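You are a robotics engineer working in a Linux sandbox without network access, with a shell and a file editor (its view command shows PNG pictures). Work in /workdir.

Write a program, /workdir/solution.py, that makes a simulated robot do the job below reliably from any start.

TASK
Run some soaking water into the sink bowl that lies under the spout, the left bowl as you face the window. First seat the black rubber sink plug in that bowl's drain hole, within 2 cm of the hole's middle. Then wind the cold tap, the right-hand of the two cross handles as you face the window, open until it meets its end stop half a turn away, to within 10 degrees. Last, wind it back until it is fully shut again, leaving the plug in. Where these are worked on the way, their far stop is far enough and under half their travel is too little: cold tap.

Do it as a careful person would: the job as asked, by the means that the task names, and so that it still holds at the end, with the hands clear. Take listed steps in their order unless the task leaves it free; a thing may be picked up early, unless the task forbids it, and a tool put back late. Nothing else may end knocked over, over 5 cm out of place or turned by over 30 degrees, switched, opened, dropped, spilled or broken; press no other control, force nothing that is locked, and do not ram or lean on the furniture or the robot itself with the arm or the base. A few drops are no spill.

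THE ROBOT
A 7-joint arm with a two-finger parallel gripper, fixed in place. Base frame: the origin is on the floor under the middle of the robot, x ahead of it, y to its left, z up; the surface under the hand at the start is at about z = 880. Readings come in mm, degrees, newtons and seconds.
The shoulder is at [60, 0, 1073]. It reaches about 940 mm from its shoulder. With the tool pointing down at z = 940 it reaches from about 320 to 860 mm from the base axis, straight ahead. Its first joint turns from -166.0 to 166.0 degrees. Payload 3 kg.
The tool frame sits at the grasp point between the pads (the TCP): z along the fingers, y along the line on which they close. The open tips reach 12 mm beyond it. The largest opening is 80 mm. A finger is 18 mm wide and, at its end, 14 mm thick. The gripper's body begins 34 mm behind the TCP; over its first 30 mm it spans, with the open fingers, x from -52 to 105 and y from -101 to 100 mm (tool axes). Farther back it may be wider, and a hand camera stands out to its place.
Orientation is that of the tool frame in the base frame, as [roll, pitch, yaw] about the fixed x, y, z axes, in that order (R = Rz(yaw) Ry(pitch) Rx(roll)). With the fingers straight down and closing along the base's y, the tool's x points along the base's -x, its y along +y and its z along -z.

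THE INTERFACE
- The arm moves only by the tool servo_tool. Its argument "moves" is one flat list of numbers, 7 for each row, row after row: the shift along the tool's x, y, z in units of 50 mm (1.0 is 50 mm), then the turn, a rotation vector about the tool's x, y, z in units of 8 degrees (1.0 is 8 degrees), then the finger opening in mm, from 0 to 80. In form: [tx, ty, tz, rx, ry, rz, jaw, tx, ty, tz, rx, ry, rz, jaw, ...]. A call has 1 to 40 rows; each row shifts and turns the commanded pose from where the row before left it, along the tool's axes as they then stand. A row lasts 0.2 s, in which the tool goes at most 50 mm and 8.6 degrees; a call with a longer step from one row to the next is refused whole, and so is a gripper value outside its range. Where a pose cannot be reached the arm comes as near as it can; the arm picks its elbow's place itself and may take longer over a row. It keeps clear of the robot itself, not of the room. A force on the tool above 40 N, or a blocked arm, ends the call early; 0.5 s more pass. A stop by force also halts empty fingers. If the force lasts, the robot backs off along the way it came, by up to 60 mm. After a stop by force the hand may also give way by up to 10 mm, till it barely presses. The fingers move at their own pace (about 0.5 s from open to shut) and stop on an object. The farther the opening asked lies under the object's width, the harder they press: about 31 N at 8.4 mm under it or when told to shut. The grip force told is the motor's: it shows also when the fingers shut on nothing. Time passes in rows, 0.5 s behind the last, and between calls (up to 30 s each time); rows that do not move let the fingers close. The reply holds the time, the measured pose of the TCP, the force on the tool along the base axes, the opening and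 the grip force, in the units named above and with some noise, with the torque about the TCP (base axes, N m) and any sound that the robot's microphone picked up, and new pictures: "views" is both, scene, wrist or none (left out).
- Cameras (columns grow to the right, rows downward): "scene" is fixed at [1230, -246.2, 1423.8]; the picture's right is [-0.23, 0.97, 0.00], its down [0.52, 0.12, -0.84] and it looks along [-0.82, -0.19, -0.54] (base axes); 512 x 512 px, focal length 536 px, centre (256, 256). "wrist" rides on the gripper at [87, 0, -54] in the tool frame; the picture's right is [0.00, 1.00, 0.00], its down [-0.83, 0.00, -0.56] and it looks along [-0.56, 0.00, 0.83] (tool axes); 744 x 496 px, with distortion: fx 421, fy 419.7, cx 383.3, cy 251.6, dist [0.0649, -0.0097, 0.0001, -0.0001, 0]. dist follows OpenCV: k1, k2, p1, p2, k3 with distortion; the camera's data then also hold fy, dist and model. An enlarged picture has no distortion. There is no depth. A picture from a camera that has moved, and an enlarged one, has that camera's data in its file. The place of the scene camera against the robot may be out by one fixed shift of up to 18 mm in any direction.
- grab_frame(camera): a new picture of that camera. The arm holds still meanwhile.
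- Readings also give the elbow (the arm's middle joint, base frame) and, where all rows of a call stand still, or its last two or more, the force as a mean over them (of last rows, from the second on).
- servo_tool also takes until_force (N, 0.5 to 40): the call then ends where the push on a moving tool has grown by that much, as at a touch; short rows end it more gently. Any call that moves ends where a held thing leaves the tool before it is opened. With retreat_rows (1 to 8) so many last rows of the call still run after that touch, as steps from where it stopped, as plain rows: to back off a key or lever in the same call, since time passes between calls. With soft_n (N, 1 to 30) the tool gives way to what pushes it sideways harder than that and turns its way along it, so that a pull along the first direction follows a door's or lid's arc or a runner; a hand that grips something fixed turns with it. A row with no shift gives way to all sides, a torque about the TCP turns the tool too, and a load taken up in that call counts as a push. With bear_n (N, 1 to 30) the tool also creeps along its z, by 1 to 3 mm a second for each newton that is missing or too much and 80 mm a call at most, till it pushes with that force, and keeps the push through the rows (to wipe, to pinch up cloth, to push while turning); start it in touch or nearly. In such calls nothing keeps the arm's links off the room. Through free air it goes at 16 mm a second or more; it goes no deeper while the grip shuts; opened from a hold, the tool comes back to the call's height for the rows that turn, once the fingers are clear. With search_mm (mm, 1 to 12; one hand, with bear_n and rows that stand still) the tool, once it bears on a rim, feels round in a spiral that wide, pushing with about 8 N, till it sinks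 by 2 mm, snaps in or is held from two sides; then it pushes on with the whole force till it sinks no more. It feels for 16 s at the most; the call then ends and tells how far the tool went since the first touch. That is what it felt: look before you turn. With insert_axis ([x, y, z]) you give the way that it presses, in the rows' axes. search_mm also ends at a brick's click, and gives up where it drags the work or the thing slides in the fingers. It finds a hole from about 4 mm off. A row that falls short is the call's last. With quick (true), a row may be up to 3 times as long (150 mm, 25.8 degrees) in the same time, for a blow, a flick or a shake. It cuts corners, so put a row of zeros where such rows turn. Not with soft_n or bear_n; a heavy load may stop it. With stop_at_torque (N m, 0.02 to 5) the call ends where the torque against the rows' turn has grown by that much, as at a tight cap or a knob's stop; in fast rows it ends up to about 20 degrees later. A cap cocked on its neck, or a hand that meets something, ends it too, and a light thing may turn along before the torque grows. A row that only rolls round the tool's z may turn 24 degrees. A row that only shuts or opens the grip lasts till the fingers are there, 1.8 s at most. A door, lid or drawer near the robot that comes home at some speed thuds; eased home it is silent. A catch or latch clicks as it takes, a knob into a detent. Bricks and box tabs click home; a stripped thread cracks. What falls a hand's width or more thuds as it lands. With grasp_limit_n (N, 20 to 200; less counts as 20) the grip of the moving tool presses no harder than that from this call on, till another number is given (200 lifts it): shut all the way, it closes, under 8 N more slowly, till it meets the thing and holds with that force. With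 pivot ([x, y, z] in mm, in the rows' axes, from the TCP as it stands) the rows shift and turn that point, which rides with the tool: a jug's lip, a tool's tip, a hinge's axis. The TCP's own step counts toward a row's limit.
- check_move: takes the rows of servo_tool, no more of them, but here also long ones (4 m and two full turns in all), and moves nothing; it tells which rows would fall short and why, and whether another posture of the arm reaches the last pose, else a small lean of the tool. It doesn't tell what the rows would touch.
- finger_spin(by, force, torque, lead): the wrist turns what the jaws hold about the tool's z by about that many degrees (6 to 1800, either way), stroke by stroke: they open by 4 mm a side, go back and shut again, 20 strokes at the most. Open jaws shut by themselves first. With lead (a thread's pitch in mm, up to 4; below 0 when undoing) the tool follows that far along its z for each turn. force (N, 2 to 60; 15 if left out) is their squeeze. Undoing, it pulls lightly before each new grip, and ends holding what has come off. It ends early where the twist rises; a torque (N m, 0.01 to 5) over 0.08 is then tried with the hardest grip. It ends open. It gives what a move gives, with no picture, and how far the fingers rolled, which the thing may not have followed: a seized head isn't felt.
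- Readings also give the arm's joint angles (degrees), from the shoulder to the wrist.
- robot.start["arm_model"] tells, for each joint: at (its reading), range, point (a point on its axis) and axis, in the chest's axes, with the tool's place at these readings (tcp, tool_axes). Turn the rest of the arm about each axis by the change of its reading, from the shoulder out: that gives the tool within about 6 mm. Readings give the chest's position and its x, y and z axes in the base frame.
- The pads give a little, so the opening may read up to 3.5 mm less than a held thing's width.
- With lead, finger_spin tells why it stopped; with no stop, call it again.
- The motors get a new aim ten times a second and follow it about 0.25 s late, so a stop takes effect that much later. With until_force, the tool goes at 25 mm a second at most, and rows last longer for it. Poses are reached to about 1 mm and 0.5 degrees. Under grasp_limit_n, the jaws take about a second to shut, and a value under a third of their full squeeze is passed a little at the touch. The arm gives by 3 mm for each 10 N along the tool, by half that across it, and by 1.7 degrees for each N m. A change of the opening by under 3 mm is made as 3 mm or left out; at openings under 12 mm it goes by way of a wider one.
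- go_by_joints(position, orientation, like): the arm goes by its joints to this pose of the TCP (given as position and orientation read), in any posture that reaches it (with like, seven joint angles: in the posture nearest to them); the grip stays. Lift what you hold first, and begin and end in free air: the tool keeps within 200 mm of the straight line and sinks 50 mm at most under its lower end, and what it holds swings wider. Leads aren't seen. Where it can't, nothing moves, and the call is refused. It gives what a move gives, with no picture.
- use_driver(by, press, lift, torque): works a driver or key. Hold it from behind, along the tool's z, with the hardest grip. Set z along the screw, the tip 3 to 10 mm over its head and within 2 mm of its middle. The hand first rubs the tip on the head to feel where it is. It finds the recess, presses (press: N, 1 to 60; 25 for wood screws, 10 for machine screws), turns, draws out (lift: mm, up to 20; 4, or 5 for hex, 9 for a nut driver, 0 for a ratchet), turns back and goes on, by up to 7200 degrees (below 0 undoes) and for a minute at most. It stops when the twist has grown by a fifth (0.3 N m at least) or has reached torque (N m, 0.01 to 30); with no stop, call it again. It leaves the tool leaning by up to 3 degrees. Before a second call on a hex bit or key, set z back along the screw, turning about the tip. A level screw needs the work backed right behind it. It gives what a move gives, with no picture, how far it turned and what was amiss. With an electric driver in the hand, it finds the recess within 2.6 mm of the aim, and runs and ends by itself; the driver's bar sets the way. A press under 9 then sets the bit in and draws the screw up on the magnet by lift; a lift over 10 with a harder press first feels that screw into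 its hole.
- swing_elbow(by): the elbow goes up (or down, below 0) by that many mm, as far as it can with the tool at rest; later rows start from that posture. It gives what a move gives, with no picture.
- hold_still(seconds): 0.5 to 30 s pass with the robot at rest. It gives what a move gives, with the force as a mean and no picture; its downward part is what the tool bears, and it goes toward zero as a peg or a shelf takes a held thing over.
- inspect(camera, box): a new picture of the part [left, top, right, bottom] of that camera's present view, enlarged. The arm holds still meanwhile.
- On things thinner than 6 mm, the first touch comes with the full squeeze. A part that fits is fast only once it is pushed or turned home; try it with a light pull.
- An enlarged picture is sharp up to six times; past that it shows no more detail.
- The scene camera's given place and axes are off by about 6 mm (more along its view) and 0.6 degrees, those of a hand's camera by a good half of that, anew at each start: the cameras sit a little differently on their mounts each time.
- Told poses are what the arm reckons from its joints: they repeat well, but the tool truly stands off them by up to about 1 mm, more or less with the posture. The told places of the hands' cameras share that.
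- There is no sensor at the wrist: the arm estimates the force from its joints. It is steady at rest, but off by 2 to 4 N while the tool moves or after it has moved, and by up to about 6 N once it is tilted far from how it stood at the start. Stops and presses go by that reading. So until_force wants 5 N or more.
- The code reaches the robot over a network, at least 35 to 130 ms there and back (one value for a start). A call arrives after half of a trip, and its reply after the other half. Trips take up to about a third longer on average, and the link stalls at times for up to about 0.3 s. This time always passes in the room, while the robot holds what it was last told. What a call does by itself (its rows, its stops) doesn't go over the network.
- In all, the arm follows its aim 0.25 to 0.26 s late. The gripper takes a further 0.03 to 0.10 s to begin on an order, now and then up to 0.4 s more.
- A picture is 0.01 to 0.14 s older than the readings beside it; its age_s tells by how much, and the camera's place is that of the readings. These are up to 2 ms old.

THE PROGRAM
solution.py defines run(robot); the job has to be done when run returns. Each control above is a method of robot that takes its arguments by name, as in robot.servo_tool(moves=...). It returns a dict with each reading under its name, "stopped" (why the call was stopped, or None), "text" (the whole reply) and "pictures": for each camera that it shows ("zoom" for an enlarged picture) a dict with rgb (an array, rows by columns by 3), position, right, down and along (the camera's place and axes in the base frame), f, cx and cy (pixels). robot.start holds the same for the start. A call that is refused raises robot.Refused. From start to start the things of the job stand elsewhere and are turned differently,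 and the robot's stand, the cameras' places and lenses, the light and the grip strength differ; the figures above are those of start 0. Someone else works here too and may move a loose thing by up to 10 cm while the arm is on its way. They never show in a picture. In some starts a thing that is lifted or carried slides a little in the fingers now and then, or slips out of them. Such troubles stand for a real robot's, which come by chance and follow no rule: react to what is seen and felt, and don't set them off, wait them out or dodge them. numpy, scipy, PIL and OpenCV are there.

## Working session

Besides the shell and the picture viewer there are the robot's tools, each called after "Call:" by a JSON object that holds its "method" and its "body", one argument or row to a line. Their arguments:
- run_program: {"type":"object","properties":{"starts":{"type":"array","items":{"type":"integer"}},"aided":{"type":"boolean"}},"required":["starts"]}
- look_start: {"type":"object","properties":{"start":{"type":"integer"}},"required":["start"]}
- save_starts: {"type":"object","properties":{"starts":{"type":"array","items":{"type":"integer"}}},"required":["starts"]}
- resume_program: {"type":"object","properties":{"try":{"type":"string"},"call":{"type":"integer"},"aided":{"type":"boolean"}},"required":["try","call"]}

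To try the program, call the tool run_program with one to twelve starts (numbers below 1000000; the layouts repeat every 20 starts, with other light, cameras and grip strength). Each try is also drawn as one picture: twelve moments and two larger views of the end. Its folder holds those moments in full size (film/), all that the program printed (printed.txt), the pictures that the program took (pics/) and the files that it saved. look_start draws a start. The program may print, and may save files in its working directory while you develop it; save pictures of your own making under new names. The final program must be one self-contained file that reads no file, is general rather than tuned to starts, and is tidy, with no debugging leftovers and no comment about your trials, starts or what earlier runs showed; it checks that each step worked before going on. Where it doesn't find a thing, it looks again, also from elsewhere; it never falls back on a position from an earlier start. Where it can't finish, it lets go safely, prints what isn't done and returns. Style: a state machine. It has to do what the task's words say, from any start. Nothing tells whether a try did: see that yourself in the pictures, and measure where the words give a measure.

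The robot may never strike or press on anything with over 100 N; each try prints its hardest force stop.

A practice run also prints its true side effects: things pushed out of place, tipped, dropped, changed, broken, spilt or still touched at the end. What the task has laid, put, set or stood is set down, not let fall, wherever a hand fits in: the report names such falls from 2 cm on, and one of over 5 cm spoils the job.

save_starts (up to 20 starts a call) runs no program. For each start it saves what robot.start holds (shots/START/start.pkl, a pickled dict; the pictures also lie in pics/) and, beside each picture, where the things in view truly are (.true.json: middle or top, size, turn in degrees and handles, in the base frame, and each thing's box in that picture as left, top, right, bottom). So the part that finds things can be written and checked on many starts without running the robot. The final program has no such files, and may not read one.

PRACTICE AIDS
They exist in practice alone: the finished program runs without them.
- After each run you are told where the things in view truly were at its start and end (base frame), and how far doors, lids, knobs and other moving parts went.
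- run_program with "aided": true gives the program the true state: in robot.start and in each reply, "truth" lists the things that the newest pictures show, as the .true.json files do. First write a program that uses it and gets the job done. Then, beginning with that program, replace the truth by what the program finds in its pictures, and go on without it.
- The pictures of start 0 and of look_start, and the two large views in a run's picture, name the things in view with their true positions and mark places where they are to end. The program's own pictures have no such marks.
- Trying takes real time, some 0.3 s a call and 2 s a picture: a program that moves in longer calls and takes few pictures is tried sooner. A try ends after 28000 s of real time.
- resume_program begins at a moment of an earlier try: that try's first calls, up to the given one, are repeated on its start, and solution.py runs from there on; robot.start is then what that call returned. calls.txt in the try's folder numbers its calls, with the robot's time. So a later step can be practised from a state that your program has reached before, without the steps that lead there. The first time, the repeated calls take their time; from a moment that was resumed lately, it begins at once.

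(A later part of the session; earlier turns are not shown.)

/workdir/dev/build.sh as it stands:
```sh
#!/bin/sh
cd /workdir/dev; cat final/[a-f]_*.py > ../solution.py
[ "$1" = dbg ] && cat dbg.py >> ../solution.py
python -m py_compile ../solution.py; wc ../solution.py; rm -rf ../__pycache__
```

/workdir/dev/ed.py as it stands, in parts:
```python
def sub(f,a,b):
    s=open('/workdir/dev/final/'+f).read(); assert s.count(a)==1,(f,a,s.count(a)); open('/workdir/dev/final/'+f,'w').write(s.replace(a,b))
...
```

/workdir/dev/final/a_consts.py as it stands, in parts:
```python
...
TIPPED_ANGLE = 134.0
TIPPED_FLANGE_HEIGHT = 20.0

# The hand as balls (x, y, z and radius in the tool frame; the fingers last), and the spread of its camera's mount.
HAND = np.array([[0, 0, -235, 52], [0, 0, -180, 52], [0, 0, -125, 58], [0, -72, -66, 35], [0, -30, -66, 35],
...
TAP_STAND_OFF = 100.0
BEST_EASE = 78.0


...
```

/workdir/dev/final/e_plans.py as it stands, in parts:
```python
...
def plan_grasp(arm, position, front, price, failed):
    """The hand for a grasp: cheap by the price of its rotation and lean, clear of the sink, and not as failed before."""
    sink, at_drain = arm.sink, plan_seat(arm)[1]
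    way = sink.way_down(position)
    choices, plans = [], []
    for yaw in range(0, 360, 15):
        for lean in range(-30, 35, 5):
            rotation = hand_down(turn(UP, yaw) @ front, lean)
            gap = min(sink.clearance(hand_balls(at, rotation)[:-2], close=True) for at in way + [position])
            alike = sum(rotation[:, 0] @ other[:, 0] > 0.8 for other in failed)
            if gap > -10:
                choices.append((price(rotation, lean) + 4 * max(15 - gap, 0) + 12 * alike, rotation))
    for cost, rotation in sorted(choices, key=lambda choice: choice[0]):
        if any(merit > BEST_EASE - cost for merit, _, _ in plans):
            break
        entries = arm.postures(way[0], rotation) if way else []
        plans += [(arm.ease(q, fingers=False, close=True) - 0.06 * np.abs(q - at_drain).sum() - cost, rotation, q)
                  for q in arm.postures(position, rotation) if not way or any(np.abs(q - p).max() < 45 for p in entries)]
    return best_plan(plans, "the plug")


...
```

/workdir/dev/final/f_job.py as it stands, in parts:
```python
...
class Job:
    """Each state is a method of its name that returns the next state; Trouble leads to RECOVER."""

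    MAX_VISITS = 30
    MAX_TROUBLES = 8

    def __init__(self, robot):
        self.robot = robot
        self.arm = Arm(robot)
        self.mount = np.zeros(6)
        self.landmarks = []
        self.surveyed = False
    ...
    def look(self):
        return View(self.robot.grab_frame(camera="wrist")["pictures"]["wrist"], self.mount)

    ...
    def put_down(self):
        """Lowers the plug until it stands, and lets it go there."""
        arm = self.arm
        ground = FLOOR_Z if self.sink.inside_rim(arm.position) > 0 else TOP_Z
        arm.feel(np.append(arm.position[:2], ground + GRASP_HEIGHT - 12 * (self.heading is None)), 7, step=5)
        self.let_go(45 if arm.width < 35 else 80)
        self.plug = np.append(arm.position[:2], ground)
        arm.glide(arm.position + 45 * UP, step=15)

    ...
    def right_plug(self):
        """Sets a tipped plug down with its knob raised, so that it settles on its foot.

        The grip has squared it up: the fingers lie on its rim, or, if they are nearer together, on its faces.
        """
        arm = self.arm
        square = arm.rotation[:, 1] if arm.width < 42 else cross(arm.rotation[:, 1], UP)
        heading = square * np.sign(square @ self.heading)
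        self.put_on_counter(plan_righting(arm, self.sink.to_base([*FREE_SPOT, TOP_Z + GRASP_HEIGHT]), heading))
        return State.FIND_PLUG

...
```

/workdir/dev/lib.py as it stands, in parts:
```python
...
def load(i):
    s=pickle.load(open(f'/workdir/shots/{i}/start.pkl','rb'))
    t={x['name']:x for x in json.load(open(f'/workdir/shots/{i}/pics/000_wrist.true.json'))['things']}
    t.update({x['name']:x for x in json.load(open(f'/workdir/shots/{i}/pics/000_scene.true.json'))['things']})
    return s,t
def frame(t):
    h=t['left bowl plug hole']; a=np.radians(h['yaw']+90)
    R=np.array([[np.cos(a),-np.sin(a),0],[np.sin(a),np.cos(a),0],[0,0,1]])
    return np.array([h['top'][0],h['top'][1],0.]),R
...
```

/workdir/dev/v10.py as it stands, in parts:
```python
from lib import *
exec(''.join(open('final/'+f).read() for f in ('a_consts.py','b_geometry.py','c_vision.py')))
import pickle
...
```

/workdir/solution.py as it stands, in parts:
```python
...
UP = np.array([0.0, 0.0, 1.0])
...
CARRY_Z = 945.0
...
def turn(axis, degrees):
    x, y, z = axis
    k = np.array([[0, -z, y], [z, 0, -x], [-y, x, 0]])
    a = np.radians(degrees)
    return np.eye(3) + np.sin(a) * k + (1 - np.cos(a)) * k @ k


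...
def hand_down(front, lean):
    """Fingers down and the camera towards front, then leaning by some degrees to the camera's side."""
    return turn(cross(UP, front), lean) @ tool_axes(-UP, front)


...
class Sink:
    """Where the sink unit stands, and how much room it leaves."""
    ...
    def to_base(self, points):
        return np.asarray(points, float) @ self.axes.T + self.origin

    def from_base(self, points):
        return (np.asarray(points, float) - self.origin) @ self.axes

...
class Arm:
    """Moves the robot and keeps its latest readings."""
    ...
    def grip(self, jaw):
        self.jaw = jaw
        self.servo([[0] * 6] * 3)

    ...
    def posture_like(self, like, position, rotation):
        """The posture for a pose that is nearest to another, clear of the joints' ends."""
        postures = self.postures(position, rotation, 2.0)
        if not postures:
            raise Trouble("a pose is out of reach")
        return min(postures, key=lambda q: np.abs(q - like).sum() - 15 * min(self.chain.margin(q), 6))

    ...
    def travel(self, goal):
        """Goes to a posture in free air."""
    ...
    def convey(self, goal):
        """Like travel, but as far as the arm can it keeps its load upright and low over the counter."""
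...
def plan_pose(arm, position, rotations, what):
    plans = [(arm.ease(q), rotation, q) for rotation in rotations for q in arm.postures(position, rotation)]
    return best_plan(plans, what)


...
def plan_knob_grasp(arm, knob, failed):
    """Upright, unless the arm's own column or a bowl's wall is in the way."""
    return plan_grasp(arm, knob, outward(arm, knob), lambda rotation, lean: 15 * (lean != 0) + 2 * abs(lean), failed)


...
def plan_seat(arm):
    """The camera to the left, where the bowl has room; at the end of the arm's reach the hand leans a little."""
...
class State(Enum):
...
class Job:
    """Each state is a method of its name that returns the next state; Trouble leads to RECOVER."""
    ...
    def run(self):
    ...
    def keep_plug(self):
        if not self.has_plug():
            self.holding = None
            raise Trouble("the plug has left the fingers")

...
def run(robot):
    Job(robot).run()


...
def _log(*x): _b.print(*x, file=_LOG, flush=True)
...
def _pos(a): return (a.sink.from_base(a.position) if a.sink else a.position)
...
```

```bash
cd /workdir/runs; for s in 42 46 47 49; do echo == $s; sed -n '/INJECT/,$p' 016_start$s/log.txt | grep -v "grip 80\|trace_disc\|spot_hole" | head -42 | cut -c1-170; done
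```

```text
== 42
== 46
== 47
== 49
```

```bash
cd /workdir/dev; cat > inj_drop.py <<'E'

_carry = Job.carry
def _inj(self):
    self.drops = getattr(self, 'drops', 0)
    if self.drops >= 3: return _carry(self)
    self.drops += 1
    arm, sink = self.arm, self.sink
    rng = np.random.default_rng(int(abs(sum(self.robot.start['position'])) * 10) + int(self.robot.start['pictures']['wrist']['rgb'].sum()) % 1000 + self.drops)
    rotation, posture = plan_seat(arm)
    arm.convey(arm.posture_like(posture, sink.to_base([-320, 50, CARRY_Z]), rotation))
    where = sink.to_base([rng.uniform(-400, -300), rng.uniform(-100, 150), 965]) if rng.random() < WHERE else sink.to_base([rng.uniform(-110, -50), rng.uniform(30, 150), 965])
    rots = [hand_down(turn(UP, y) @ sink.u, -70) for y in rng.uniform(0, 360, 3)]
    try: q = plan_pose(arm, where, rots, 'x')[1]
    except Trouble: q = plan_pose(arm, where, [hand_down(turn(UP, y) @ sink.u, -70) for y in range(0, 360, 30)], 'x')[1]
    arm.travel(q)
    arm.grip(60); arm.grip(0); self.robot.hold_still(seconds=1.5)
    r = self.robot.grab_frame(camera='scene')
    T = [t for t in r.get('truth', []) if t['name'] == 'sink plug']
    _log('INJECT drop', _pos(arm), [(sink.from_base(t['centre']), t['tilt']) for t in T])
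    if not T or T[0]['tilt'] > 20: self.drops = 9
    self.keep_plug()
Job.carry = _inj
Job.find_tap = lambda self: State.END
E
./build.sh dbg; echo "WHERE = 1.0" >> ../solution.py; cat inj_drop.py >> ../solution.py
```

```text
 1251  7296 58513 ../solution.py
```

Call:
{"method": "run_program", "body": {
  "starts": [42,46,47],
  "aided": true
}}

```text
start 42: the program ran to its end; ended at 192 s after 114 calls; force stops 0; side effects: none; picture: runs/017_start42/film.png
truly, at the start (base frame, mm): sink plug middle [118.0, -427.0, 895.0], turned 146.0 degrees; left bowl plug hole top [262.0, -726.0, 738.0], turned 180.0 degrees; cold tap middle [32.0, -826.0, 1049.0], turned to 0.0 degrees (shut 0.0, open 180.0)
truly, at the end (base frame, mm): sink plug middle [261.0, -724.0, 753.0], turned 171.0 degrees; left bowl plug hole top [262.0, -726.0, 738.0], turned 180.0 degrees; cold tap middle [32.0, -826.0, 1049.0], turned to 0.0 degrees (shut 0.0, open 180.0); hot tap middle [208.0, -826.0, 1036.0], turned to 0.0 degrees (shut 0.0, open 180.0); swivel spout middle [196.0, -828.0, 1215.0], turned to 0.0 degrees (shut 0.0, open 104.0)
truly, parts that move: cold tap turns from 0 (shut) to 180 (open) degrees: 0 at the start, 0 to 0 on the way, 0 at the end; swivel spout turns from 0 (shut) to 104 (open) degrees: 0 at the start, 0 to 0 on the way, 0 at the end; hot tap turns from 0 (shut) to 180 (open) degrees: 0 at the start, 0 to 0 on the way, 0 at the end
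CARRY: the plug has left the fingers
CARRY: the plug has left the fingers
CARRY: the plug has left the fingers
Not done: the cold tap was not wound open to its stop.

start 46: the program ran to its end; ended at 173 s after 100 calls; force stops 0; side effects: none; picture: runs/017_start46/film.png
truly, at the start (base frame, mm): sink plug middle [319.0, -116.0, 895.0], turned -74.0 degrees; left bowl plug hole top [726.0, 112.0, 738.0], turned -90.0 degrees; cold tap middle [826.0, -118.0, 1049.0], turned to 0.0 degrees (shut 0.0, open 180.0); swivel spout middle [828.0, 47.0, 1215.0], turned to 0.0 degrees (shut 0.0, open 104.0)
truly, at the end (base frame, mm): sink plug middle [726.0, 113.0, 753.0], turned -77.0 degrees; left bowl plug hole top [726.0, 112.0, 738.0], turned -90.0 degrees; cold tap middle [826.0, -118.0, 1049.0], turned to 0.0 degrees (shut 0.0, open 180.0); hot tap middle [826.0, 58.0, 1036.0], turned to 0.0 degrees (shut 0.0, open 180.0); swivel spout middle [828.0, 47.0, 1215.0], turned to 0.0 degrees (shut 0.0, open 104.0)
truly, parts that move: cold tap turns from 0 (shut) to 180 (open) degrees: 0 at the start, 0 to 0 on the way, 0 at the end; swivel spout turns from 0 (shut) to 104 (open) degrees: 0 at the start, 0 to 0 on the way, 0 at the end; hot tap turns from 0 (shut) to 180 (open) degrees: 0 at the start, 0 to 0 on the way, 0 at the end
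CARRY: the plug has left the fingers
CARRY: the plug has left the fingers
CARRY: the plug has left the fingers
Not done: the cold tap was not wound open to its stop.

start 47: the program ran to its end; ended at 1076 s after 512 calls; force stops 4, the hardest at 64 N; side effects: right plug tipped; picture: runs/017_start47/film.png
truly, at the start (base frame, mm): sink plug middle [532.0, -143.0, 895.0], turned 148.0 degrees; left bowl plug hole top [663.0, -434.0, 738.0], turned -135.0 degrees; cold tap middle [571.0, -667.0, 1049.0], turned to 0.0 degrees (shut 0.0, open 180.0)
truly, at the end (base frame, mm): sink plug middle [438.0, -186.0, 896.0], turned -101.0 degrees; left bowl plug hole top [663.0, -434.0, 738.0], turned -135.0 degrees; cold tap middle [571.0, -667.0, 1049.0], turned to 0.0 degrees (shut 0.0, open 180.0)
truly, parts that move: cold tap turns from 0 (shut) to 180 (open) degrees: 0 at the start, 0 to 0 on the way, 0 at the end; swivel spout turns from 0 (shut) to 104 (open) degrees: 0 at the start, 0 to 0 on the way, 0 at the end; hot tap turns from 0 (shut) to 180 (open) degrees: 0 at the start, 0 to 0 on the way, 0 at the end
CARRY: the plug has left the fingers
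CARRY: the plug has left the fingers
CARRY: the plug has left the fingers
FIND_PLUG: too many attempts
FIND_PLUG: too many attempts
FIND_PLUG: too many attempts
FIND_PLUG: too many attempts
FIND_PLUG: too many attempts
Not done: the plug is not seated; the cold tap was not wound open to its stop.
```

```bash
cd /workdir/runs; for s in 42 46 47; do echo == $s; sed -n '/INJECT/,$p' 017_start$s/log.txt | grep -v "grip 80\|trace_disc\|spot_hole" | head -36 | cut -c1-150; done
```

```text
== 42
INJECT drop [-371.9  143.3  965. ] [(array([-377.,  195.,  895.]), 0)]
RECOVER -> FIND_PLUG t 54.0 [-371.9  143.3  965. ] w 0.0 q [-150.   71.   83.  154.    1.    5.   90.]
    TRUE plug [ 462. -346.  895.] [-377.  195.  895.] 0 [ 0.  0. 10.]
    spot_tipped 0.29 [ 538.  -539.4  900. ] 57.0
    spot_plug 0.57 [ 462.2 -341.7  889. ]
    spot_plug 0.57 [ 462.2 -341.7  889. ]
FIND_PLUG -> HOVER t 63.2 [-419.5 -124.9 1339.6] w 80.0 q [-154.   68.  145.  104.  -36.  132.   74.]
    plan_grasp [  0.    0.  -57.3] [-112.   35.   73.  129.  -46.   50.   91.]
    TRUE plug [ 436. -349.  895.] [-374.  169.  895.] 0 [ 0.  0. 10.]
    spot_plug 0.79 [ 454.2 -347.3  889. ]
HOVER -> GRASP t 75.2 [-381.1  195.   978. ] w 80.0 q [-122.   33.   86.  127.  -40.   58.   88.]
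    grip 45 None [-381.2  195.   978. ] F [-0.3, 0.0, 1.9] T [0.22, -0.13, 0.0] w 45.0 0.0
    TRUE plug [ 402. -354.  895.] [-369.  135.  895.] 0 [ 0.  0. 10.]
    spot_plug 0.11 [ 483.  -354.5  889. ]
GRASP -> HOVER t 79.7 [-376.1  187.1  978.3] w 45.0 q [-123.   32.   87.  127.  -39.   58.   87.]
    plan_grasp [  0.    0.  -57.3] [-117.   43.   78.  128.  -54.   56.   51.]
    TRUE plug [ 402. -354.  895.] [-369.  135.  895.] 0 [ 0.  0. 10.]
    spot_plug 0.84 [ 403.  -353.7  889. ]
HOVER -> HOVER t 82.0 [-375.2  187.1  978.3] w 45.0 q [-124.   42.   89.  126.  -49.   64.   48.]
    plan_grasp [  0.    0.  -57.3] [-127.   39.   82.  135.  -52.   52.   51.]
    TRUE plug [ 402. -354.  895.] [-369.  135.  895.] 0 [ 0.  0. 10.]
    spot_plug 0.8 [ 403.  -353.7  889. ]
HOVER -> GRASP t 83.9 [-369.   136.   978.1] w 45.0 q [-136.   40.   95.  133.  -47.   61.   48.]
    grip 45 None [-369.   136.   978.2] F [-0.1, -1.8, 1.5] T [0.37, 0.11, 0.07] w 45.0 0.0
    TRUE plug [ 402. -354.  895.] [-369.  135.  895.] 0 [ 0.  0. 10.]
    spot_plug 0.6 [ 403.  -353.7  889. ]
    feel  False [-369.3  135.8  907.6] F [-0.6, -0.5, 0.8] T [0.16, -0.01, -0.09] w 45.0 0.0
    grip 0 None [-369.3  135.8  907.7] F [-0.8, -0.3, 0.8] T [0.11, -0.05, -0.07] w 12.8 28.3
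GRASP -> CARRY t 91.2 [-369.5  135.4  944.6] w 15.0 q [-132.   39.   89.  134.  -49.   57.   49.]
    via [-114.   16.   91.  124.  -28.   43.   77.] 0
    via [-97.  14.  29. 108.   7.  72.  64.] 0
    grip 60 None [-353.4   22.3  965.3] F [1.7, -4.0, 4.4] T [-0.42, 0.15, 0.41] w 60.1 0.0
    grip 0 None [-353.4   22.3  965.3] F [1.6, -3.9, 4.3] T [-0.42, 0.15, 0.4] w 0.0 19.9
INJECT drop [-353.4   22.3  965.3] [(array([-409.,   23.,  895.]), 0)]
RECOVER -> FIND_PLUG t 103.7 [-353.4   22.3  965.3] w 0.0 q [-91.  32.  25. 102.  16. 113.  26.]
    TRUE plug [ 290. -314.  895.] [-409.   23.  895.] 0 [ 0.  0. 10.]
== 46
INJECT drop [-326.1   55.1  965.3] [(array([-353.,   99.,  895.]), 0)]
RECOVER -> FIND_PLUG t 56.4 [-326.1   55.1  965.3] w 0.0 q [ 34.   5. -33. 142.  55.  91.  27.]
    TRUE plug [367. 212. 895.] [-353.   99.  895.] 0 [ 0.  0. 10.]
    spot_tipped 0.47 [359. 201. 900.] 36.0
    spot_plug 0.75 [365.3 210.5 889. ]
    spot_plug 0.75 [365.3 210.5 889. ]
FIND_PLUG -> HOVER t 63.1 [-420.1 -125.2 1339.6] w 79.9 q [ 32. -48. -16. 116. -10. 117.  17.]
    plan_grasp [  0.    0.  -57.3] [ 35. -13.  -0. 161.   0.  31.  75.]
    TRUE plug [367. 212. 895.] [-353.   99.  895.] 0 [ 0.  0. 10.]
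    spot_plug 0.82 [366.1 212.9 889. ]
HOVER -> GRASP t 74.2 [-355.    97.5  978.5] w 79.9 q [ 36. -23.  -2. 158.  -1.  45.  76.]
    grip 45 None [-355.1   97.5  978.4] F [0.5, -0.7, 0.3] T [0.06, 0.02, -0.01] w 45.1 0.0
    TRUE plug [367. 212. 895.] [-353.   99.  895.] 0 [ 0.  0. 10.]
    spot_plug 0.54 [366.9 212.1 889. ]
    feel  False [-354.   100.3  907.7] F [0.2, -0.1, 0.5] T [-0.04, -0.09, 0.07] w 45.1 0.1
    grip 0 None [-353.6  100.5  907.9] F [0.9, -0.2, 0.6] T [-0.16, 0.07, 0.07] w 11.9 34.4
GRASP -> CARRY t 81.4 [-354.2  100.1  944.1] w 11.9 q [ 35. -18.  -1. 159.  -0.  39.  76.]
    via [  8.  -7.  -8. 134.  19.  66.  56.] 0
    grip 60 None [-332.3  -56.6  965. ] F [5.1, 0.4, -0.1] T [-0.03, 0.23, 0.49] w 60.2 0.0
    grip 0 None [-332.3  -56.6  965. ] F [5.1, 0.6, -0.1] T [-0.04, 0.22, 0.5] w 0.0 23.8
INJECT drop [-332.3  -56.6  965. ] [(array([-364.,  -15.,  895.]), 0)]
RECOVER -> FIND_PLUG t 89.8 [-332.3  -56.6  965. ] w 0.0 q [  4.   9. -16. 134.  36. 102.  19.]
    TRUE plug [356.  98. 895.] [-364.  -15.  895.] 0 [ 0.  0. 10.]
    spot_tipped 0.45 [351.3  93.  900. ] 18.0
    spot_plug 0.82 [353.8  97.5 889. ]
    spot_plug 0.82 [353.8  97.5 889. ]
FIND_PLUG -> HOVER t 95.8 [-420.6 -125.2 1340.4] w 79.9 q [  8. -45.  -5. 116.  -3. 115.   3.]
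    plan_grasp [  0.    0.  -57.3] [ 78. -58. -74. 166. -66.  63.  75.]
    TRUE plug [356.  98. 895.] [-364.  -15.  895.] 0 [ 0.  0. 10.]
    spot_plug 0.81 [356.2  99.9 889. ]
HOVER -> GRASP t 110.7 [-366.5  -15.3  977.9] w 79.9 q [ 76. -66. -60. 163. -55.  75.  72.]
    grip 45 None [-366.5  -15.5  978. ] F [0.9, -1.7, -0.1] T [0.15, 0.11, -0.04] w 45.1 0.0
    TRUE plug [356.  98. 895.] [-364.  -15.  895.] 0 [ 0.  0. 10.]
    spot_plug 0.58 [356.2  99.9 889. ]
    feel  False [-362.8  -13.4  908.2] F [1.4, 0.1, -0.2] T [0.0, 0.21, 0.0] w 45.1 0.1
    grip 0 None [-362.8  -13.4  908.3] F [1.4, -0.1, -0.3] T [0.01, 0.18, 0.02] w 11.9 33.8
== 47
INJECT drop [-345.9   48.6  964.9] [(array([-395.4,   36.1,  895. ]), 0)]
RECOVER -> FIND_PLUG t 49.5 [-345.9   48.6  964.9] w 0.0 q [-32.  32.   6.  97.  10. 119.  11.]
    TRUE plug [ 417. -128.  895.] [-395.4   36.1  895. ] 0 [ 0.  0. 10.]
    spot_tipped 0.45 [ 410.6 -131.8  900. ] -6.0
    spot_plug 0.82 [ 419.3 -129.5  889. ]
    spot_plug 0.82 [ 419.3 -129.5  889. ]
FIND_PLUG -> HOVER t 57.0 [-420.4 -125.  1340.3] w 79.9 q [-38. -32.  -4. 108.  -2. 111.   3.]
    plan_grasp [  0.    0.  -57.3] [-20. -11.   0. 159.   0.  32.  75.]
    TRUE plug [ 417. -128.  895.] [-395.4   36.1  895. ] 0 [ 0.  0. 10.]
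    spot_plug 0.84 [ 417.7 -128.7  889. ]
HOVER -> GRASP t 70.2 [-392.6   36.5  978. ] w 79.9 q [-22. -21.   3. 156.   1.  45.  74.]
    grip 45 None [-392.6   36.5  978.2] F [1.5, 0.2, 0.8] T [-0.09, 0.18, -0.01] w 44.8 0.0
    TRUE plug [ 417. -128.  895.] [-395.4   36.1  895. ] 0 [ 0.  0. 10.]
    spot_plug 0.54 [ 417.7 -130.3  889. ]
    feel  False [-394.2   35.6  907.8] F [0.7, -0.5, 0.6] T [0.06, 0.18, -0.08] w 44.8 0.1
    grip 0 None [-394.2   35.6  907.8] F [0.6, -0.8, 0.5] T [0.07, 0.17, -0.07] w 12.2 40.9
GRASP -> CARRY t 77.5 [-394.3   35.4  944.4] w 12.2 q [-22. -17.   3. 158.   1.  39.  74.]
    via [-47. -12.   8. 142.  66.  39.  60.] 0
    grip 60 None [-306.9  -27.2  965.3] F [-1.4, -0.9, 2.1] T [-0.27, -0.14, 0.24] w 59.9 0.0
    grip 0 None [-306.9  -27.2  965.3] F [-1.4, -1.0, 2.0] T [-0.27, -0.14, 0.26] w 0.0 31.7
INJECT drop [-306.9  -27.2  965.3] [(array([-273.7,   13.9,  897. ]), 5)]
RECOVER -> FIND_PLUG t 88.3 [-306.9  -27.2  965.3] w 0.0 q [-50. -12.   7. 161. 126.  50.  27.]
    TRUE plug [ 487. -230.  897.] [-273.7   13.9  897. ] 5 [-1.  0. 10.]
    spot_tipped 0.42 [ 479.6 -229.5  900. ] 327.0
    spot_plug 0.71 [ 487.8 -232.1  889. ]
    spot_plug 0.71 [ 487.8 -232.1  889. ]
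FIND_PLUG -> HOVER t 97.2 [-419.7 -125.7 1340.5] w 79.9 q [-55. -32.   6. 108.   3. 111.  -4.]
    plan_grasp [  0.    0.  -57.3] [-38.   5.   9. 140.  -1.  35.  91.]
    TRUE plug [ 487. -230.  897.] [-273.7   13.9  897. ] 5 [-1.  0. 10.]
    spot_plug 0.6 [ 486.2 -232.1  889. ]
HOVER -> GRASP t 109.2 [-271.2   13.2  978.3] w 79.9 q [-31.  -3.   2. 137.   0.  46.  90.]
    grip 45 None [-271.2   13.   978.3] F [0.3, 0.1, 0.0] T [-0.04, -0.02, -0.2] w 44.8 0.1
    TRUE plug [ 487. -230.  897.] [-273.7   13.9  897. ] 5 [-1.  0. 10.]
    spot_plug 0.37 [ 487.  -236.1  889. ]
GRASP -> HOVER t 113.6 [-272.8   11.4  978.1] w 44.8 q [-30.  -3.   2. 137.   0.  46.  90.]
    plan_grasp [  0.    0.  -57.3] [-10.   5. -19. 140.   3.  35.  43.]
```

```bash
cd /workdir/runs; tac 017_start47/log.txt | sed '/INJECT/q' | tac | grep -v "grip 80 \|trace_disc\|spot_hole\|spot_plug" | head -44 | cut -c1-170; grep '!!!' 017_start47/log.txt | cut -c1-160
```

```text
INJECT drop [-373.5   19.6  965. ] [(array([-293.3,  -52.6,  896. ]), 134)]
RECOVER -> FIND_PLUG t 136.1 [-373.5   19.6  965. ] w 0.0 q [ -36.  -18.   33.  166. -100.   51.  -29.]
    TRUE plug [ 426. -263.  896.] [-293.3  -52.6  896. ] 134 [ 4. -5. -7.]
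    spot_tipped 0.76 [ 422.6 -259.5  900. ] 300.0
FIND_PLUG -> TAKE_TIPPED t 143.7 [-420.4 -124.9 1339.9] w 79.9 q [-38. -32.  -4. 108.  -2. 110.   3.]
    plan_grasp [-14.3   3.8 -55.3] [ -14.    6.  -23.  137.   10.   51. -165.]
    feel  False [-298.3  -52.6  899.7] F [1.0, -0.3, 1.0] T [-0.05, -0.02, -0.13] w 79.9 0.0
    grip 0 None [-298.4  -52.7  899.7] F [0.9, -0.4, 0.8] T [-0.03, -0.05, -0.14] w 35.6 38.7
TAKE_TIPPED -> RIGHT_PLUG t 164.7 [-298.9  -52.7  936.1] w 35.4 q [ -32.    2.   -6.  136.    7.   56. -162.]
    plan_righting 20.001443754326125 35.4
    feel  False [-340.8   39.8  907.8] F [1.0, 1.1, 0.5] T [-0.02, 0.02, -0.17] w 35.4 38.3
RIGHT_PLUG -> FIND_PLUG t 172.4 [-338.1   39.2  957. ] w 79.9 q [ -19.   -4.    4.  141.  -27.   56. -175.]
    TRUE plug [ 468. -158.  896.] [-338.2   51.1  896. ] 134 [ 5. -6. -7.]
    spot_tipped 0.85 [ 466.3 -155.9  900. ] 300.0
FIND_PLUG -> TAKE_TIPPED t 181.1 [-419.9 -125.  1340. ] w 79.9 q [-20. -34. -15. 108.  -7. 111.  11.]
    plan_grasp [ -9.6   2.5 -56.4] [ -40.    2.   17.  144.    8.   43. -149.]
    feel  False [-340.7   51.2  899.9] F [0.1, -0.4, 0.4] T [0.05, -0.09, -0.14] w 79.9 0.1
    grip 0 None [-340.8   51.5  899.8] F [0.0, -0.1, 0.3] T [0.01, -0.1, -0.15] w 35.6 39.8
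TAKE_TIPPED -> RIGHT_PLUG t 201.7 [-341.5   51.3  937. ] w 35.4 q [ -36.   -3.   13.  143.    9.   49. -149.]
    plan_righting 20.00147322785501 35.4
    feel  False [-339.7   39.8  907.8] F [0.5, 0.1, 0.2] T [-0.1, -0.17, 0.05] w 35.4 38.4
RIGHT_PLUG -> FIND_PLUG t 209.4 [-337.9   41.5  956.9] w 79.9 q [ -23.  -13.    1.  157.   38.   24. -138.]
    TRUE plug [ 468. -163.  896.] [-334.6   47.6  896. ] 134 [-1. -7. -7.]
    spot_tipped 0.67 [ 468.9 -160.5  900. ] 264.0
FIND_PLUG -> TAKE_TIPPED t 216.2 [-420.6 -125.  1339.8] w 79.9 q [-38. -32.  -4. 108.  -2. 111.   3.]
    plan_grasp [ -9.4  11.5 -55.3] [ -69.    2.   44.  145.   20.   40. -125.]
    feel  False [-336.1   50.   899.7] F [0.7, -0.4, 0.0] T [0.0, -0.04, 0.02] w 79.9 0.0
    grip 0 None [-336.1   49.7  899.8] F [0.5, -0.3, 0.7] T [0.0, -0.01, 0.04] w 35.9 38.6
TAKE_TIPPED -> RIGHT_PLUG t 236.2 [-336.1   50.4  937.5] w 35.6 q [ -59.   -4.   34.  144.   23.   47. -126.]
    plan_righting 20.001443698754297 35.6
    feel  False [-339.8   40.3  907.9] F [1.2, -0.5, 1.0] T [-0.04, 0.07, -0.01] w 35.6 39.0
RIGHT_PLUG -> FIND_PLUG t 245.2 [-339.    42.1  956.3] w 79.9 q [ -46.   -6.   16.  144.   33.   53. -180.]
    TRUE plug [ 457. -169.  896.] [-338.1   35.6  896. ] 134 [ 8. -2. -7.]
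    spot_tipped 0.84 [ 452.6 -169.5  900. ] 342.0
FIND_PLUG -> TAKE_TIPPED t 252.9 [-419.7 -125.5 1340.1] w 79.9 q [-56. -32.   6. 108.   3. 111.  -4.]
    plan_grasp [-13.2  -6.8 -55.3] [ -62.    5.   39.  140.   -5.   51. -181.]
    feel  False [-340.9   32.1  899.7] F [-0.4, 0.2, -0.5] T [-0.04, -0.08, -0.18] w 79.9 0.1
    grip 0 None [-340.9   32.1  899.8] F [-0.3, 0.2, -0.2] T [-0.05, -0.07, -0.19] w 35.6 38.6
TAKE_TIPPED -> RIGHT_PLUG t 274.9 [-341.2   32.9  936.7] w 35.4 q [ -79.   -1.   56.  139.   -0.   57. -185.]
    plan_righting 20.001473227855012 35.4
    feel  False [-339.    39.8  908. ] F [0.8, -0.4, 0.4] T [-0.13, 0.03, 0.01] w 35.4 38.6
RIGHT_PLUG -> FIND_PLUG t 283.6 [-338.7   43.1  956.4] w 79.7 q [ -60.   -7.   31.  144.   36.   53. -180.]
    TRUE plug [ 466. -165.  896.] [-334.6   44.8  896. ] 134 [ 6. -5. -7.]
    spot_tipped 0.84 [ 464.6 -162.2  900. ] 312.0
!!! STOP 638.5 [-343.1   40.2  909.5] 56.2 stopped in row 1: the force on the tool passed its limit at 64 N (the readings are from after the stop); the commande
!!! STOP 772.4 [-342.4   40.5  909.6] 65.9 stopped in row 1: the force on the tool passed its limit at 52 N (the readings are from after the stop); the commande
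!!! STOP 835.6 [-342.1   41.7  909.6] 65.9 stopped in row 1: the force on the tool passed its limit at 53 N (the readings are from after the stop); the commande
!!! STOP 972.2 [-340.5   41.6  910.7] 63.7 stopped in row 1: the force on the tool passed its limit at 62 N (the readings are from after the stop); the commande
```

```bash
cd /workdir/dev; ./build.sh; cat > p20.py <<'E'
import sys,time; sys.path.insert(0,'/workdir')
from lib import *
import solution as S, cProfile, pstats
class R: pass
s,t=load(6); r=R(); r.start=s; arm=S.Arm(r); o,Rm=frame(t); arm.sink=S.Sink(o[0],o[1],np.degrees(np.arctan2(Rm[1,0],Rm[0,0])))
k=np.array(t['sink plug']['centre'],float); k[2]=908
cProfile.run('S.plan_knob_grasp(arm,k,[])','/tmp/p'); pstats.Stats('/tmp/p').sort_stats('cumtime').print_stats(12)
E
python p20.py | tail -20 | cut -c1-140
```

```text
 1207  6923 55619 ../solution.py
         3769013 function calls in 6.339 seconds

   Ordered by: cumulative time
   List reduced from 89 to 12 due to restriction <12>

   ncalls  tottime  percall  cumtime  percall filename:lineno(function)
        1    0.000    0.000    6.339    6.339 {built-in method builtins.exec}
        1    0.000    0.000    6.339    6.339 <string>:1(<module>)
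        1    0.002    0.002    6.339    6.339 /workdir/solution.py:701(plan_knob_grasp)
        1    0.016    0.016    6.337    6.337 /workdir/solution.py:680(plan_grasp)
      271    0.003    0.000    3.781    0.014 /workdir/solution.py:577(postures)
      271    0.602    0.002    3.775    0.014 /workdir/solution.py:214(postures)
     4705    0.019    0.000    2.262    0.000 /workdir/solution.py:588(ease)
     4705    0.064    0.000    2.215    0.000 /workdir/solution.py:568(room)
   160626    1.215    0.000    1.677    0.000 /workdir/solution.py:73(turn)
    28601    0.461    0.000    1.299    0.000 /workdir/solution.py:177(two_turns)
     5017    0.164    0.000    1.268    0.000 /workdir/solution.py:147(clearance)
   139567    0.782    0.000    1.048    0.000 /workdir/solution.py:91(angle_about)
```

```bash
cd /workdir/dev; python - <<'E'
from ed import *
sub('a_consts.py','''BEST_EASE = 78.0
''','')
sub('a_consts.py','''TIPPED_FLANGE_HEIGHT = 20.0
''','''TIPPED_FLANGE_HEIGHT = 20.0
RIM_GRIP_WIDTH = 32.0
''')
sub('e_plans.py','''        if any(merit > BEST_EASE - cost for merit, _, _ in plans):
            break
''','''        if any(merit + cost > 60 for merit, _, _ in plans):
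            break   # no dearer choice is likely to do better
''')
sub('f_job.py','45 if arm.width < 35 else 80','45 if arm.width < RIM_GRIP_WIDTH else 70')
sub('f_job.py','if arm.width < 42 else','if arm.width < RIM_GRIP_WIDTH else')
sub('f_job.py','MAX_VISITS = 30','MAX_VISITS = 16')
E
cat >> inj_drop.py <<'E'
_pd = Job.put_down
def _p(self):
    if self.heading is not None: self.look(); self.robot.grab_frame(camera='scene')
    _pd(self)
    if self.heading is not None: self.look()
Job.put_down = _p
E
sed -i 's/hand_down(turn(UP, y) @ sink.u, -70) for y in rng/hand_down(turn(UP, y) @ sink.u, -82) for y in rng/' inj_drop.py
./build.sh dbg; echo "WHERE = 1.0" >> ../solution.py; cat inj_drop.py >> ../solution.py
```

```text
 1251  7305 58579 ../solution.py
```

Call:
{"method": "run_program", "body": {
  "starts": [47,45],
  "aided": true
}}

```text
start 47: the program ran to its end; ended at 214 s after 130 calls; force stops 0; side effects: none; picture: runs/018_start47/film.png
truly, at the start (base frame, mm): sink plug middle [532.0, -143.0, 895.0], turned 148.0 degrees; left bowl plug hole top [663.0, -434.0, 738.0], turned -135.0 degrees; cold tap middle [571.0, -667.0, 1049.0], turned to 0.0 degrees (shut 0.0, open 180.0)
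truly, at the end (base frame, mm): sink plug middle [665.0, -434.0, 753.0], turned 126.0 degrees; left bowl plug hole top [663.0, -434.0, 738.0], turned -135.0 degrees; cold tap middle [571.0, -667.0, 1049.0], turned to 0.0 degrees (shut 0.0, open 180.0); hot tap middle [695.0, -543.0, 1036.0], turned to 0.0 degrees (shut 0.0, open 180.0); swivel spout middle [689.0, -552.0, 1215.0], turned to 0.0 degrees (shut 0.0, open 104.0)
truly, parts that move: cold tap turns from 0 (shut) to 180 (open) degrees: 0 at the start, 0 to 0 on the way, 0 at the end; swivel spout turns from 0 (shut) to 104 (open) degrees: 0 at the start, 0 to 0 on the way, 0 at the end; hot tap turns from 0 (shut) to 180 (open) degrees: 0 at the start, 0 to 0 on the way, 0 at the end
CARRY: the plug has left the fingers
CARRY: the plug has left the fingers
CARRY: the plug has left the fingers
Not done: the cold tap was not wound open to its stop.

start 45: the program ran to its end; ended at 213 s after 121 calls; force stops 0; side effects: none; picture: runs/018_start45/film.png
truly, at the start (base frame, mm): sink plug middle [265.0, 181.0, 895.0], turned -30.0 degrees; left bowl plug hole top [726.0, 312.0, 738.0], turned -90.0 degrees; cold tap middle [826.0, 82.0, 1049.0], turned to 0.0 degrees (shut 0.0, open 180.0); swivel spout middle [828.0, 247.0, 1215.0], turned to 0.0 degrees (shut 0.0, open 104.0)
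truly, at the end (base frame, mm): sink plug middle [725.0, 312.0, 753.0], turned -4.0 degrees; left bowl plug hole top [726.0, 312.0, 738.0], turned -90.0 degrees; hot tap middle [826.0, 258.0, 1036.0], turned to 0.0 degrees (shut 0.0, open 180.0); swivel spout middle [828.0, 247.0, 1215.0], turned to 0.0 degrees (shut 0.0, open 104.0)
truly, parts that move: cold tap turns from 0 (shut) to 180 (open) degrees: 0 at the start, 0 to 0 on the way, 0 at the end; swivel spout turns from 0 (shut) to 104 (open) degrees: 0 at the start, 0 to 0 on the way, 0 at the end; hot tap turns from 0 (shut) to 180 (open) degrees: 0 at the start, 0 to 0 on the way, 0 at the end
CARRY: the plug has left the fingers
CARRY: the plug has left the fingers
CARRY: the plug has left the fingers
Not done: the cold tap was not wound open to its stop.
```

```bash
cd /workdir/runs; for s in 47 45; do echo == $s; tac 018_start$s/log.txt | sed '/INJECT/q' | tac | grep -v "grip 80 \|trace_disc\|spot_hole\|spot_plug" | head -22 | cut -c1-150; done
```

```text
== 47
INJECT drop [-373.4   19.6  965.2] [(array([-262.1,  -62.4,  896. ]), 141)]
RECOVER -> FIND_PLUG t 136.6 [-373.4   19.6  965.2] w 0.0 q [ -24.  -10.   27.  166. -104.   71.  -21.]
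    TRUE plug [ 441. -291.  896.] [-262.1  -62.4  896. ] 141 [ 1.  6. -8.]
    spot_tipped 0.74 [ 440.6 -295.9  900. ] 78.0
FIND_PLUG -> TAKE_TIPPED t 144.2 [-420.1 -125.3 1339.9] w 79.9 q [-37. -32.  -5. 108.  -2. 110.   4.]
    plan_grasp [  8.1 -12.4 -55.3] [-39.   4.   2. 144. -30.  29.  91.]
    feel  False [-259.1  -65.7  899.9] F [-0.2, 0.9, 0.0] T [-0.06, -0.21, -0.18] w 79.9 0.0
    grip 0 None [-259.1  -66.2  900.1] F [0.7, 1.0, 1.0] T [-0.02, -0.12, -0.18] w 36.5 39.4
TAKE_TIPPED -> RIGHT_PLUG t 161.5 [-259.1  -65.7  937.3] w 36.2 q [-40.  -1.   4. 143. -25.  34.  87.]
    plan_righting 65.00432236281759 36.2
    via [-38.  -4.  -5. 130.  12.  50.  58.] 0
    TRUE plug [ 460. -157.  948.] [-343.8   45.5  948. ] 76 [2. 9. 2.]
    feel  False [-339.7   40.   907.8] F [2.2, -0.8, 0.7] T [-0.13, -0.08, 0.08] w 35.9 37.3
    grip 70 None [-339.8   39.9  907.8] F [2.3, -0.6, 0.9] T [-0.14, -0.09, 0.08] w 69.9 0.1
    TRUE plug [ 454. -188.  895.] [-326.    19.4  895. ] 0 [ 0.  0. 10.]
RIGHT_PLUG -> FIND_PLUG t 171.3 [-340.2   40.3  952.8] w 69.9 q [-25.   5. -14. 136.  46.  75.  36.]
    TRUE plug [ 454. -188.  895.] [-326.    19.4  895. ] 0 [ 0.  0. 10.]
    spot_tipped 0.48 [ 447.9 -189.5  900. ] 336.0
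FIND_PLUG -> HOVER t 174.8 [-420.2 -125.4 1340.3] w 79.9 q [-20. -34. -15. 108.  -7. 111.  11.]
    plan_grasp [  0.    0.  -57.3] [  8.  -3. -34. 149.  -3.  33. 107.]
    TRUE plug [ 454. -188.  895.] [-326.    19.4  895. ] 0 [ 0.  0. 10.]
HOVER -> GRASP t 187.7 [-325.1   17.   977.7] w 79.9 q [  4. -13. -30. 146.  -9.  46. 111.]
== 45
INJECT drop [-339.4  122.9  965.5] [(array([-325.2,  174.7,  895. ]), 0)]
RECOVER -> FIND_PLUG t 160.6 [-339.4  122.9  965.5] w 0.0 q [126.  22. -77. 149. 152.  69.  31.]
    TRUE plug [398. 493. 895.] [-325.2  174.7  895. ] 0 [ 0.  0. 10.]
    spot_tipped 0.38 [391.7 481.6 900. ] 48.0
FIND_PLUG -> HOVER t 170.8 [-420.  -125.1 1339.9] w 79.4 q [ 77. -40. -23. 110.  -9. 110.  57.]
    plan_grasp [  0.    0.  -57.3] [ 53.  21.   3. 117.  -1.  43.  91.]
    TRUE plug [398. 493. 895.] [-325.2  174.7  895. ] 0 [ 0.  0. 10.]
HOVER -> GRASP t 182.1 [-324.3  174.8  977.3] w 79.4 q [ 55.  14.   0. 114.  -0.  51.  90.]
    grip 45 None [-324.3  174.8  977.7] F [1.8, -0.9, 0.8] T [0.17, 0.21, -0.02] w 44.5 0.1
    TRUE plug [398. 493. 895.] [-325.2  174.7  895. ] 0 [ 0.  0. 10.]
    feel  False [-326.2  175.5  907.7] F [0.0, -0.3, 1.7] T [0.02, 0.07, 0.07] w 44.5 0.1
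    grip 0 None [-326.1  175.5  907.9] F [0.4, 0.2, 2.2] T [-0.01, 0.12, 0.08] w 12.9 25.3
GRASP -> CARRY t 189.5 [-326.   175.1  945.6] w 12.9 q [ 55.  17.   1. 116.   0.  47.  90.]
    TRUE plug [647. 366. 933.] [-75.3  49.5 933. ] 5 [ 1.  0. 10.]
CARRY -> SEAT t 199.5 [-78.8  53.7 944.8] w 12.5 q [ 38.  33.  -7.  91.   4.  57. 112.]
    TRUE plug [725. 311. 837.] [ -0.3  -2.  837. ] 5 [ 1.  1. 10.]
    feel  True [ -0.    0.  766.7] F [-0.2, -0.2, 2.4] T [0.02, 0.06, 0.03] w 12.9 24.6
    feel  True [  0.3   0.3 766.2] F [-0.1, 1.1, 2.7] T [-0.07, 0.06, 0.03] w 12.9 25.2
    grip 45 None [ -0.4  -0.4 766.2] F [1.0, 1.1, 1.1] T [-0.07, 0.2, -0.01] w 44.8 0.1
SEAT -> CHECK_PLUG t 212.8 [ -0.2   0.5 820.4] w 44.8 q [ 30.  52.  -7.  78.   7.  51. 104.]
    TRUE plug [725. 312. 753.] [ -0.6  -1.1 753. ] 0 [ 0.  0. 10.]
CHECK_PLUG -> FIND_TAP t 212.8 [ -0.2   0.5 820.4] w 44.8 q [ 30.  52.  -7.  78.   7.  51. 104.]
```

```bash
cd /workdir/dev; ./build.sh dbg; echo "WHERE = 0.0" >> ../solution.py; sed -i 's/, -82) for y in rng/, -50) for y in rng/; s/, -70) for y in range/, -50) for y in range/' inj_drop.py; cat inj_drop.py >> ../solution.py; cat > summ.sh <<'E'
#!/bin/sh
for d in /workdir/runs/$1_*; do echo == ${d##*/}; grep "INJECT\|!!!\|plan_righting\|TAKE_TIPPED ->\|SHIFT_PLUG ->\|CHECK_PLUG ->" $d/log.txt | sed 's/ q \[.*//; s/array//' | cut -c1-150 | head -${2:-14}; done
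E
chmod +x summ.sh
```

```text
 1251  7305 58579 ../solution.py
```

Call:
{"method": "run_program", "body": {
  "starts": [60,62,66,67,69,72],
  "aided": true
}}

```text
start 60: the program ran to its end; ended at 245 s after 121 calls; force stops 0; side effects: none; picture: runs/019_start60/film.png
truly, at the start (base frame, mm): sink plug middle [317.0, -328.0, 895.0], turned -36.0 degrees; left bowl plug hole top [734.0, -363.0, 738.0], turned -135.0 degrees; cold tap middle [642.0, -596.0, 1049.0], turned to 0.0 degrees (shut 0.0, open 180.0)
truly, at the end (base frame, mm): sink plug middle [735.0, -364.0, 753.0], turned -149.0 degrees; left bowl plug hole top [734.0, -363.0, 738.0], turned -135.0 degrees; cold tap middle [642.0, -596.0, 1049.0], turned to 0.0 degrees (shut 0.0, open 180.0); hot tap middle [766.0, -472.0, 1036.0], turned to 0.0 degrees (shut 0.0, open 180.0); swivel spout middle [760.0, -482.0, 1215.0], turned to 0.0 degrees (shut 0.0, open 104.0)
truly, parts that move: cold tap turns from 0 (shut) to 180 (open) degrees: 0 at the start, 0 to 0 on the way, 0 at the end; swivel spout turns from 0 (shut) to 104 (open) degrees: 0 at the start, 0 to 0 on the way, 0 at the end; hot tap turns from 0 (shut) to 180 (open) degrees: 0 at the start, 0 to 0 on the way, 0 at the end
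CARRY: the plug has left the fingers
TAKE_TIPPED: the arm cannot reach the plug
Not done: the cold tap was not wound open to its stop.

start 62: the program ran to its end; ended at 194 s after 106 calls; force stops 0; side effects: none; picture: runs/019_start62/film.png
truly, at the start (base frame, mm): sink plug middle [118.0, -427.0, 895.0], turned 146.0 degrees; left bowl plug hole top [262.0, -726.0, 738.0], turned 180.0 degrees; cold tap middle [32.0, -826.0, 1049.0], turned to 0.0 degrees (shut 0.0, open 180.0); pot lid middle [-457.0, -716.0, 1023.0], turned -175.0 degrees
truly, at the end (base frame, mm): sink plug middle [263.0, -728.0, 753.0], turned 38.0 degrees; left bowl plug hole top [262.0, -726.0, 738.0], turned 180.0 degrees; cold tap middle [32.0, -826.0, 1049.0], turned to 0.0 degrees (shut 0.0, open 180.0); hot tap middle [208.0, -826.0, 1036.0], turned to 0.0 degrees (shut 0.0, open 180.0); swivel spout middle [196.0, -828.0, 1215.0], turned to 0.0 degrees (shut 0.0, open 104.0)
truly, parts that move: cold tap turns from 0 (shut) to 180 (open) degrees: 0 at the start, 0 to 0 on the way, 0 at the end; swivel spout turns from 0 (shut) to 104 (open) degrees: 0 at the start, 0 to 0 on the way, 0 at the end; hot tap turns from 0 (shut) to 180 (open) degrees: 0 at the start, 0 to 0 on the way, 0 at the end
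CARRY: the plug has left the fingers
Not done: the cold tap was not wound open to its stop.

start 66: the program ran to its end; ended at 314 s after 158 calls; force stops 0; side effects: right plug was dropped, not set down; picture: runs/019_start66/film.png
truly, at the start (base frame, mm): sink plug middle [319.0, -116.0, 895.0], turned -74.0 degrees; left bowl plug hole top [726.0, 112.0, 738.0], turned -90.0 degrees; cold tap middle [826.0, -118.0, 1049.0], turned to 0.0 degrees (shut 0.0, open 180.0)
truly, at the end (base frame, mm): sink plug middle [726.0, 112.0, 753.0], turned 42.0 degrees; left bowl plug hole top [726.0, 112.0, 738.0], turned -90.0 degrees; cold tap middle [826.0, -118.0, 1049.0], turned to 0.0 degrees (shut 0.0, open 180.0); hot tap middle [826.0, 58.0, 1036.0], turned to 0.0 degrees (shut 0.0, open 180.0); swivel spout middle [828.0, 47.0, 1215.0], turned to 0.0 degrees (shut 0.0, open 104.0)
truly, parts that move: cold tap turns from 0 (shut) to 180 (open) degrees: 0 at the start, 0 to 0 on the way, 0 at the end; hot tap turns from 0 (shut) to 180 (open) degrees: 0 at the start, 0 to 0 on the way, 0 at the end; swivel spout turns from 0 (shut) to 104 (open) degrees: 0 at the start, 0 to 0 on the way, 0 at the end
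CARRY: the plug has left the fingers
CARRY: the plug has left the fingers
Not done: the cold tap was not wound open to its stop.

start 67: the program ran to its end; ended at 162 s after 87 calls; force stops 0; side effects: none; picture: runs/019_start67/film.png
truly, at the start (base frame, mm): sink plug middle [532.0, -143.0, 895.0], turned 148.0 degrees; left bowl plug hole top [663.0, -434.0, 738.0], turned -135.0 degrees; cold tap middle [571.0, -667.0, 1049.0], turned to 0.0 degrees (shut 0.0, open 180.0)
truly, at the end (base frame, mm): sink plug middle [664.0, -436.0, 753.0], turned 54.0 degrees; left bowl plug hole top [663.0, -434.0, 738.0], turned -135.0 degrees; cold tap middle [571.0, -667.0, 1049.0], turned to 0.0 degrees (shut 0.0, open 180.0); hot tap middle [696.0, -543.0, 1036.0], turned to 0.0 degrees (shut 0.0, open 180.0); swivel spout middle [689.0, -552.0, 1215.0], turned to 0.0 degrees (shut 0.0, open 104.0)
truly, parts that move: cold tap turns from 0 (shut) to 180 (open) degrees: 0 at the start, 0 to 0 on the way, 0 at the end; swivel spout turns from 0 (shut) to 104 (open) degrees: 0 at the start, 0 to 0 on the way, 0 at the end; hot tap turns from 0 (shut) to 180 (open) degrees: 0 at the start, 0 to 0 on the way, 0 at the end
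CARRY: the plug has left the fingers
Not done: the cold tap was not wound open to its stop.

start 69: the program ran to its end; ended at 212 s after 110 calls; force stops 0; side effects: none; picture: runs/019_start69/film.png
truly, at the start (base frame, mm): sink plug middle [404.0, -36.0, 895.0], turned 42.0 degrees; left bowl plug hole top [726.0, 162.0, 738.0], turned -90.0 degrees; cold tap middle [825.0, -68.0, 1049.0], turned to 0.0 degrees (shut 0.0, open 180.0); swivel spout middle [828.0, 97.0, 1215.0], turned to 0.0 degrees (shut 0.0, open 104.0); hot tap middle [826.0, 108.0, 1036.0], turned to 0.0 degrees (shut 0.0, open 180.0)
truly, at the end (base frame, mm): sink plug middle [726.0, 162.0, 753.0], turned -66.0 degrees; left bowl plug hole top [726.0, 162.0, 738.0], turned -90.0 degrees; cold tap middle [825.0, -68.0, 1049.0], turned to 0.0 degrees (shut 0.0, open 180.0); hot tap middle [826.0, 108.0, 1036.0], turned to 0.0 degrees (shut 0.0, open 180.0); swivel spout middle [828.0, 97.0, 1215.0], turned to 0.0 degrees (shut 0.0, open 104.0)
truly, parts that move: cold tap turns from 0 (shut) to 180 (open) degrees: 0 at the start, 0 to 0 on the way, 0 at the end; swivel spout turns from 0 (shut) to 104 (open) degrees: 0 at the start, 0 to 0 on the way, 0 at the end; hot tap turns from 0 (shut) to 180 (open) degrees: 0 at the start, 0 to 0 on the way, 0 at the end
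CARRY: the plug has left the fingers
Not done: the cold tap was not wound open to its stop.

start 72: the program ran to its end; ended at 399 s after 151 calls; force stops 0; side effects: right plug tipped; right plug was dropped, not set down; picture: runs/019_start72/film.png
truly, at the start (base frame, mm): sink plug middle [331.0, 139.0, 895.0], turned -84.0 degrees; left bowl plug hole top [576.0, 593.0, 738.0], turned -45.0 degrees; cold tap middle [809.0, 500.0, 1049.0], turned to 0.0 degrees (shut 0.0, open 180.0)
truly, at the end (base frame, mm): sink plug middle [646.0, 629.0, 761.0], turned 126.0 degrees; left bowl plug hole top [576.0, 593.0, 738.0], turned -45.0 degrees; cold tap middle [809.0, 500.0, 1049.0], turned to 0.0 degrees (shut 0.0, open 180.0); hot tap middle [684.0, 625.0, 1036.0], turned to 0.0 degrees (shut 0.0, open 180.0); swivel spout middle [694.0, 619.0, 1215.0], turned to 0.0 degrees (shut 0.0, open 104.0)
truly, parts that move: cold tap turns from 0 (shut) to 180 (open) degrees: 0 at the start, 0 to 0 on the way, 0 at the end; hot tap turns from 0 (shut) to 180 (open) degrees: 0 at the start, 0 to 0 on the way, 0 at the end; swivel spout turns from 0 (shut) to 104 (open) degrees: 0 at the start, 0 to 0 on the way, 0 at the end
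CARRY: the plug has left the fingers
TAKE_TIPPED: the arm cannot reach the plug
TAKE_TIPPED: the arm cannot reach the plug
FIND_PLUG: the plug is not in sight
TAKE_TIPPED: the arm cannot reach the plug
TAKE_TIPPED: the arm cannot reach the plug
TAKE_TIPPED: the arm cannot reach the plug
FIND_PLUG: the plug is not in sight
Not done: the plug is not seated; the cold tap was not wound open to its stop.
```

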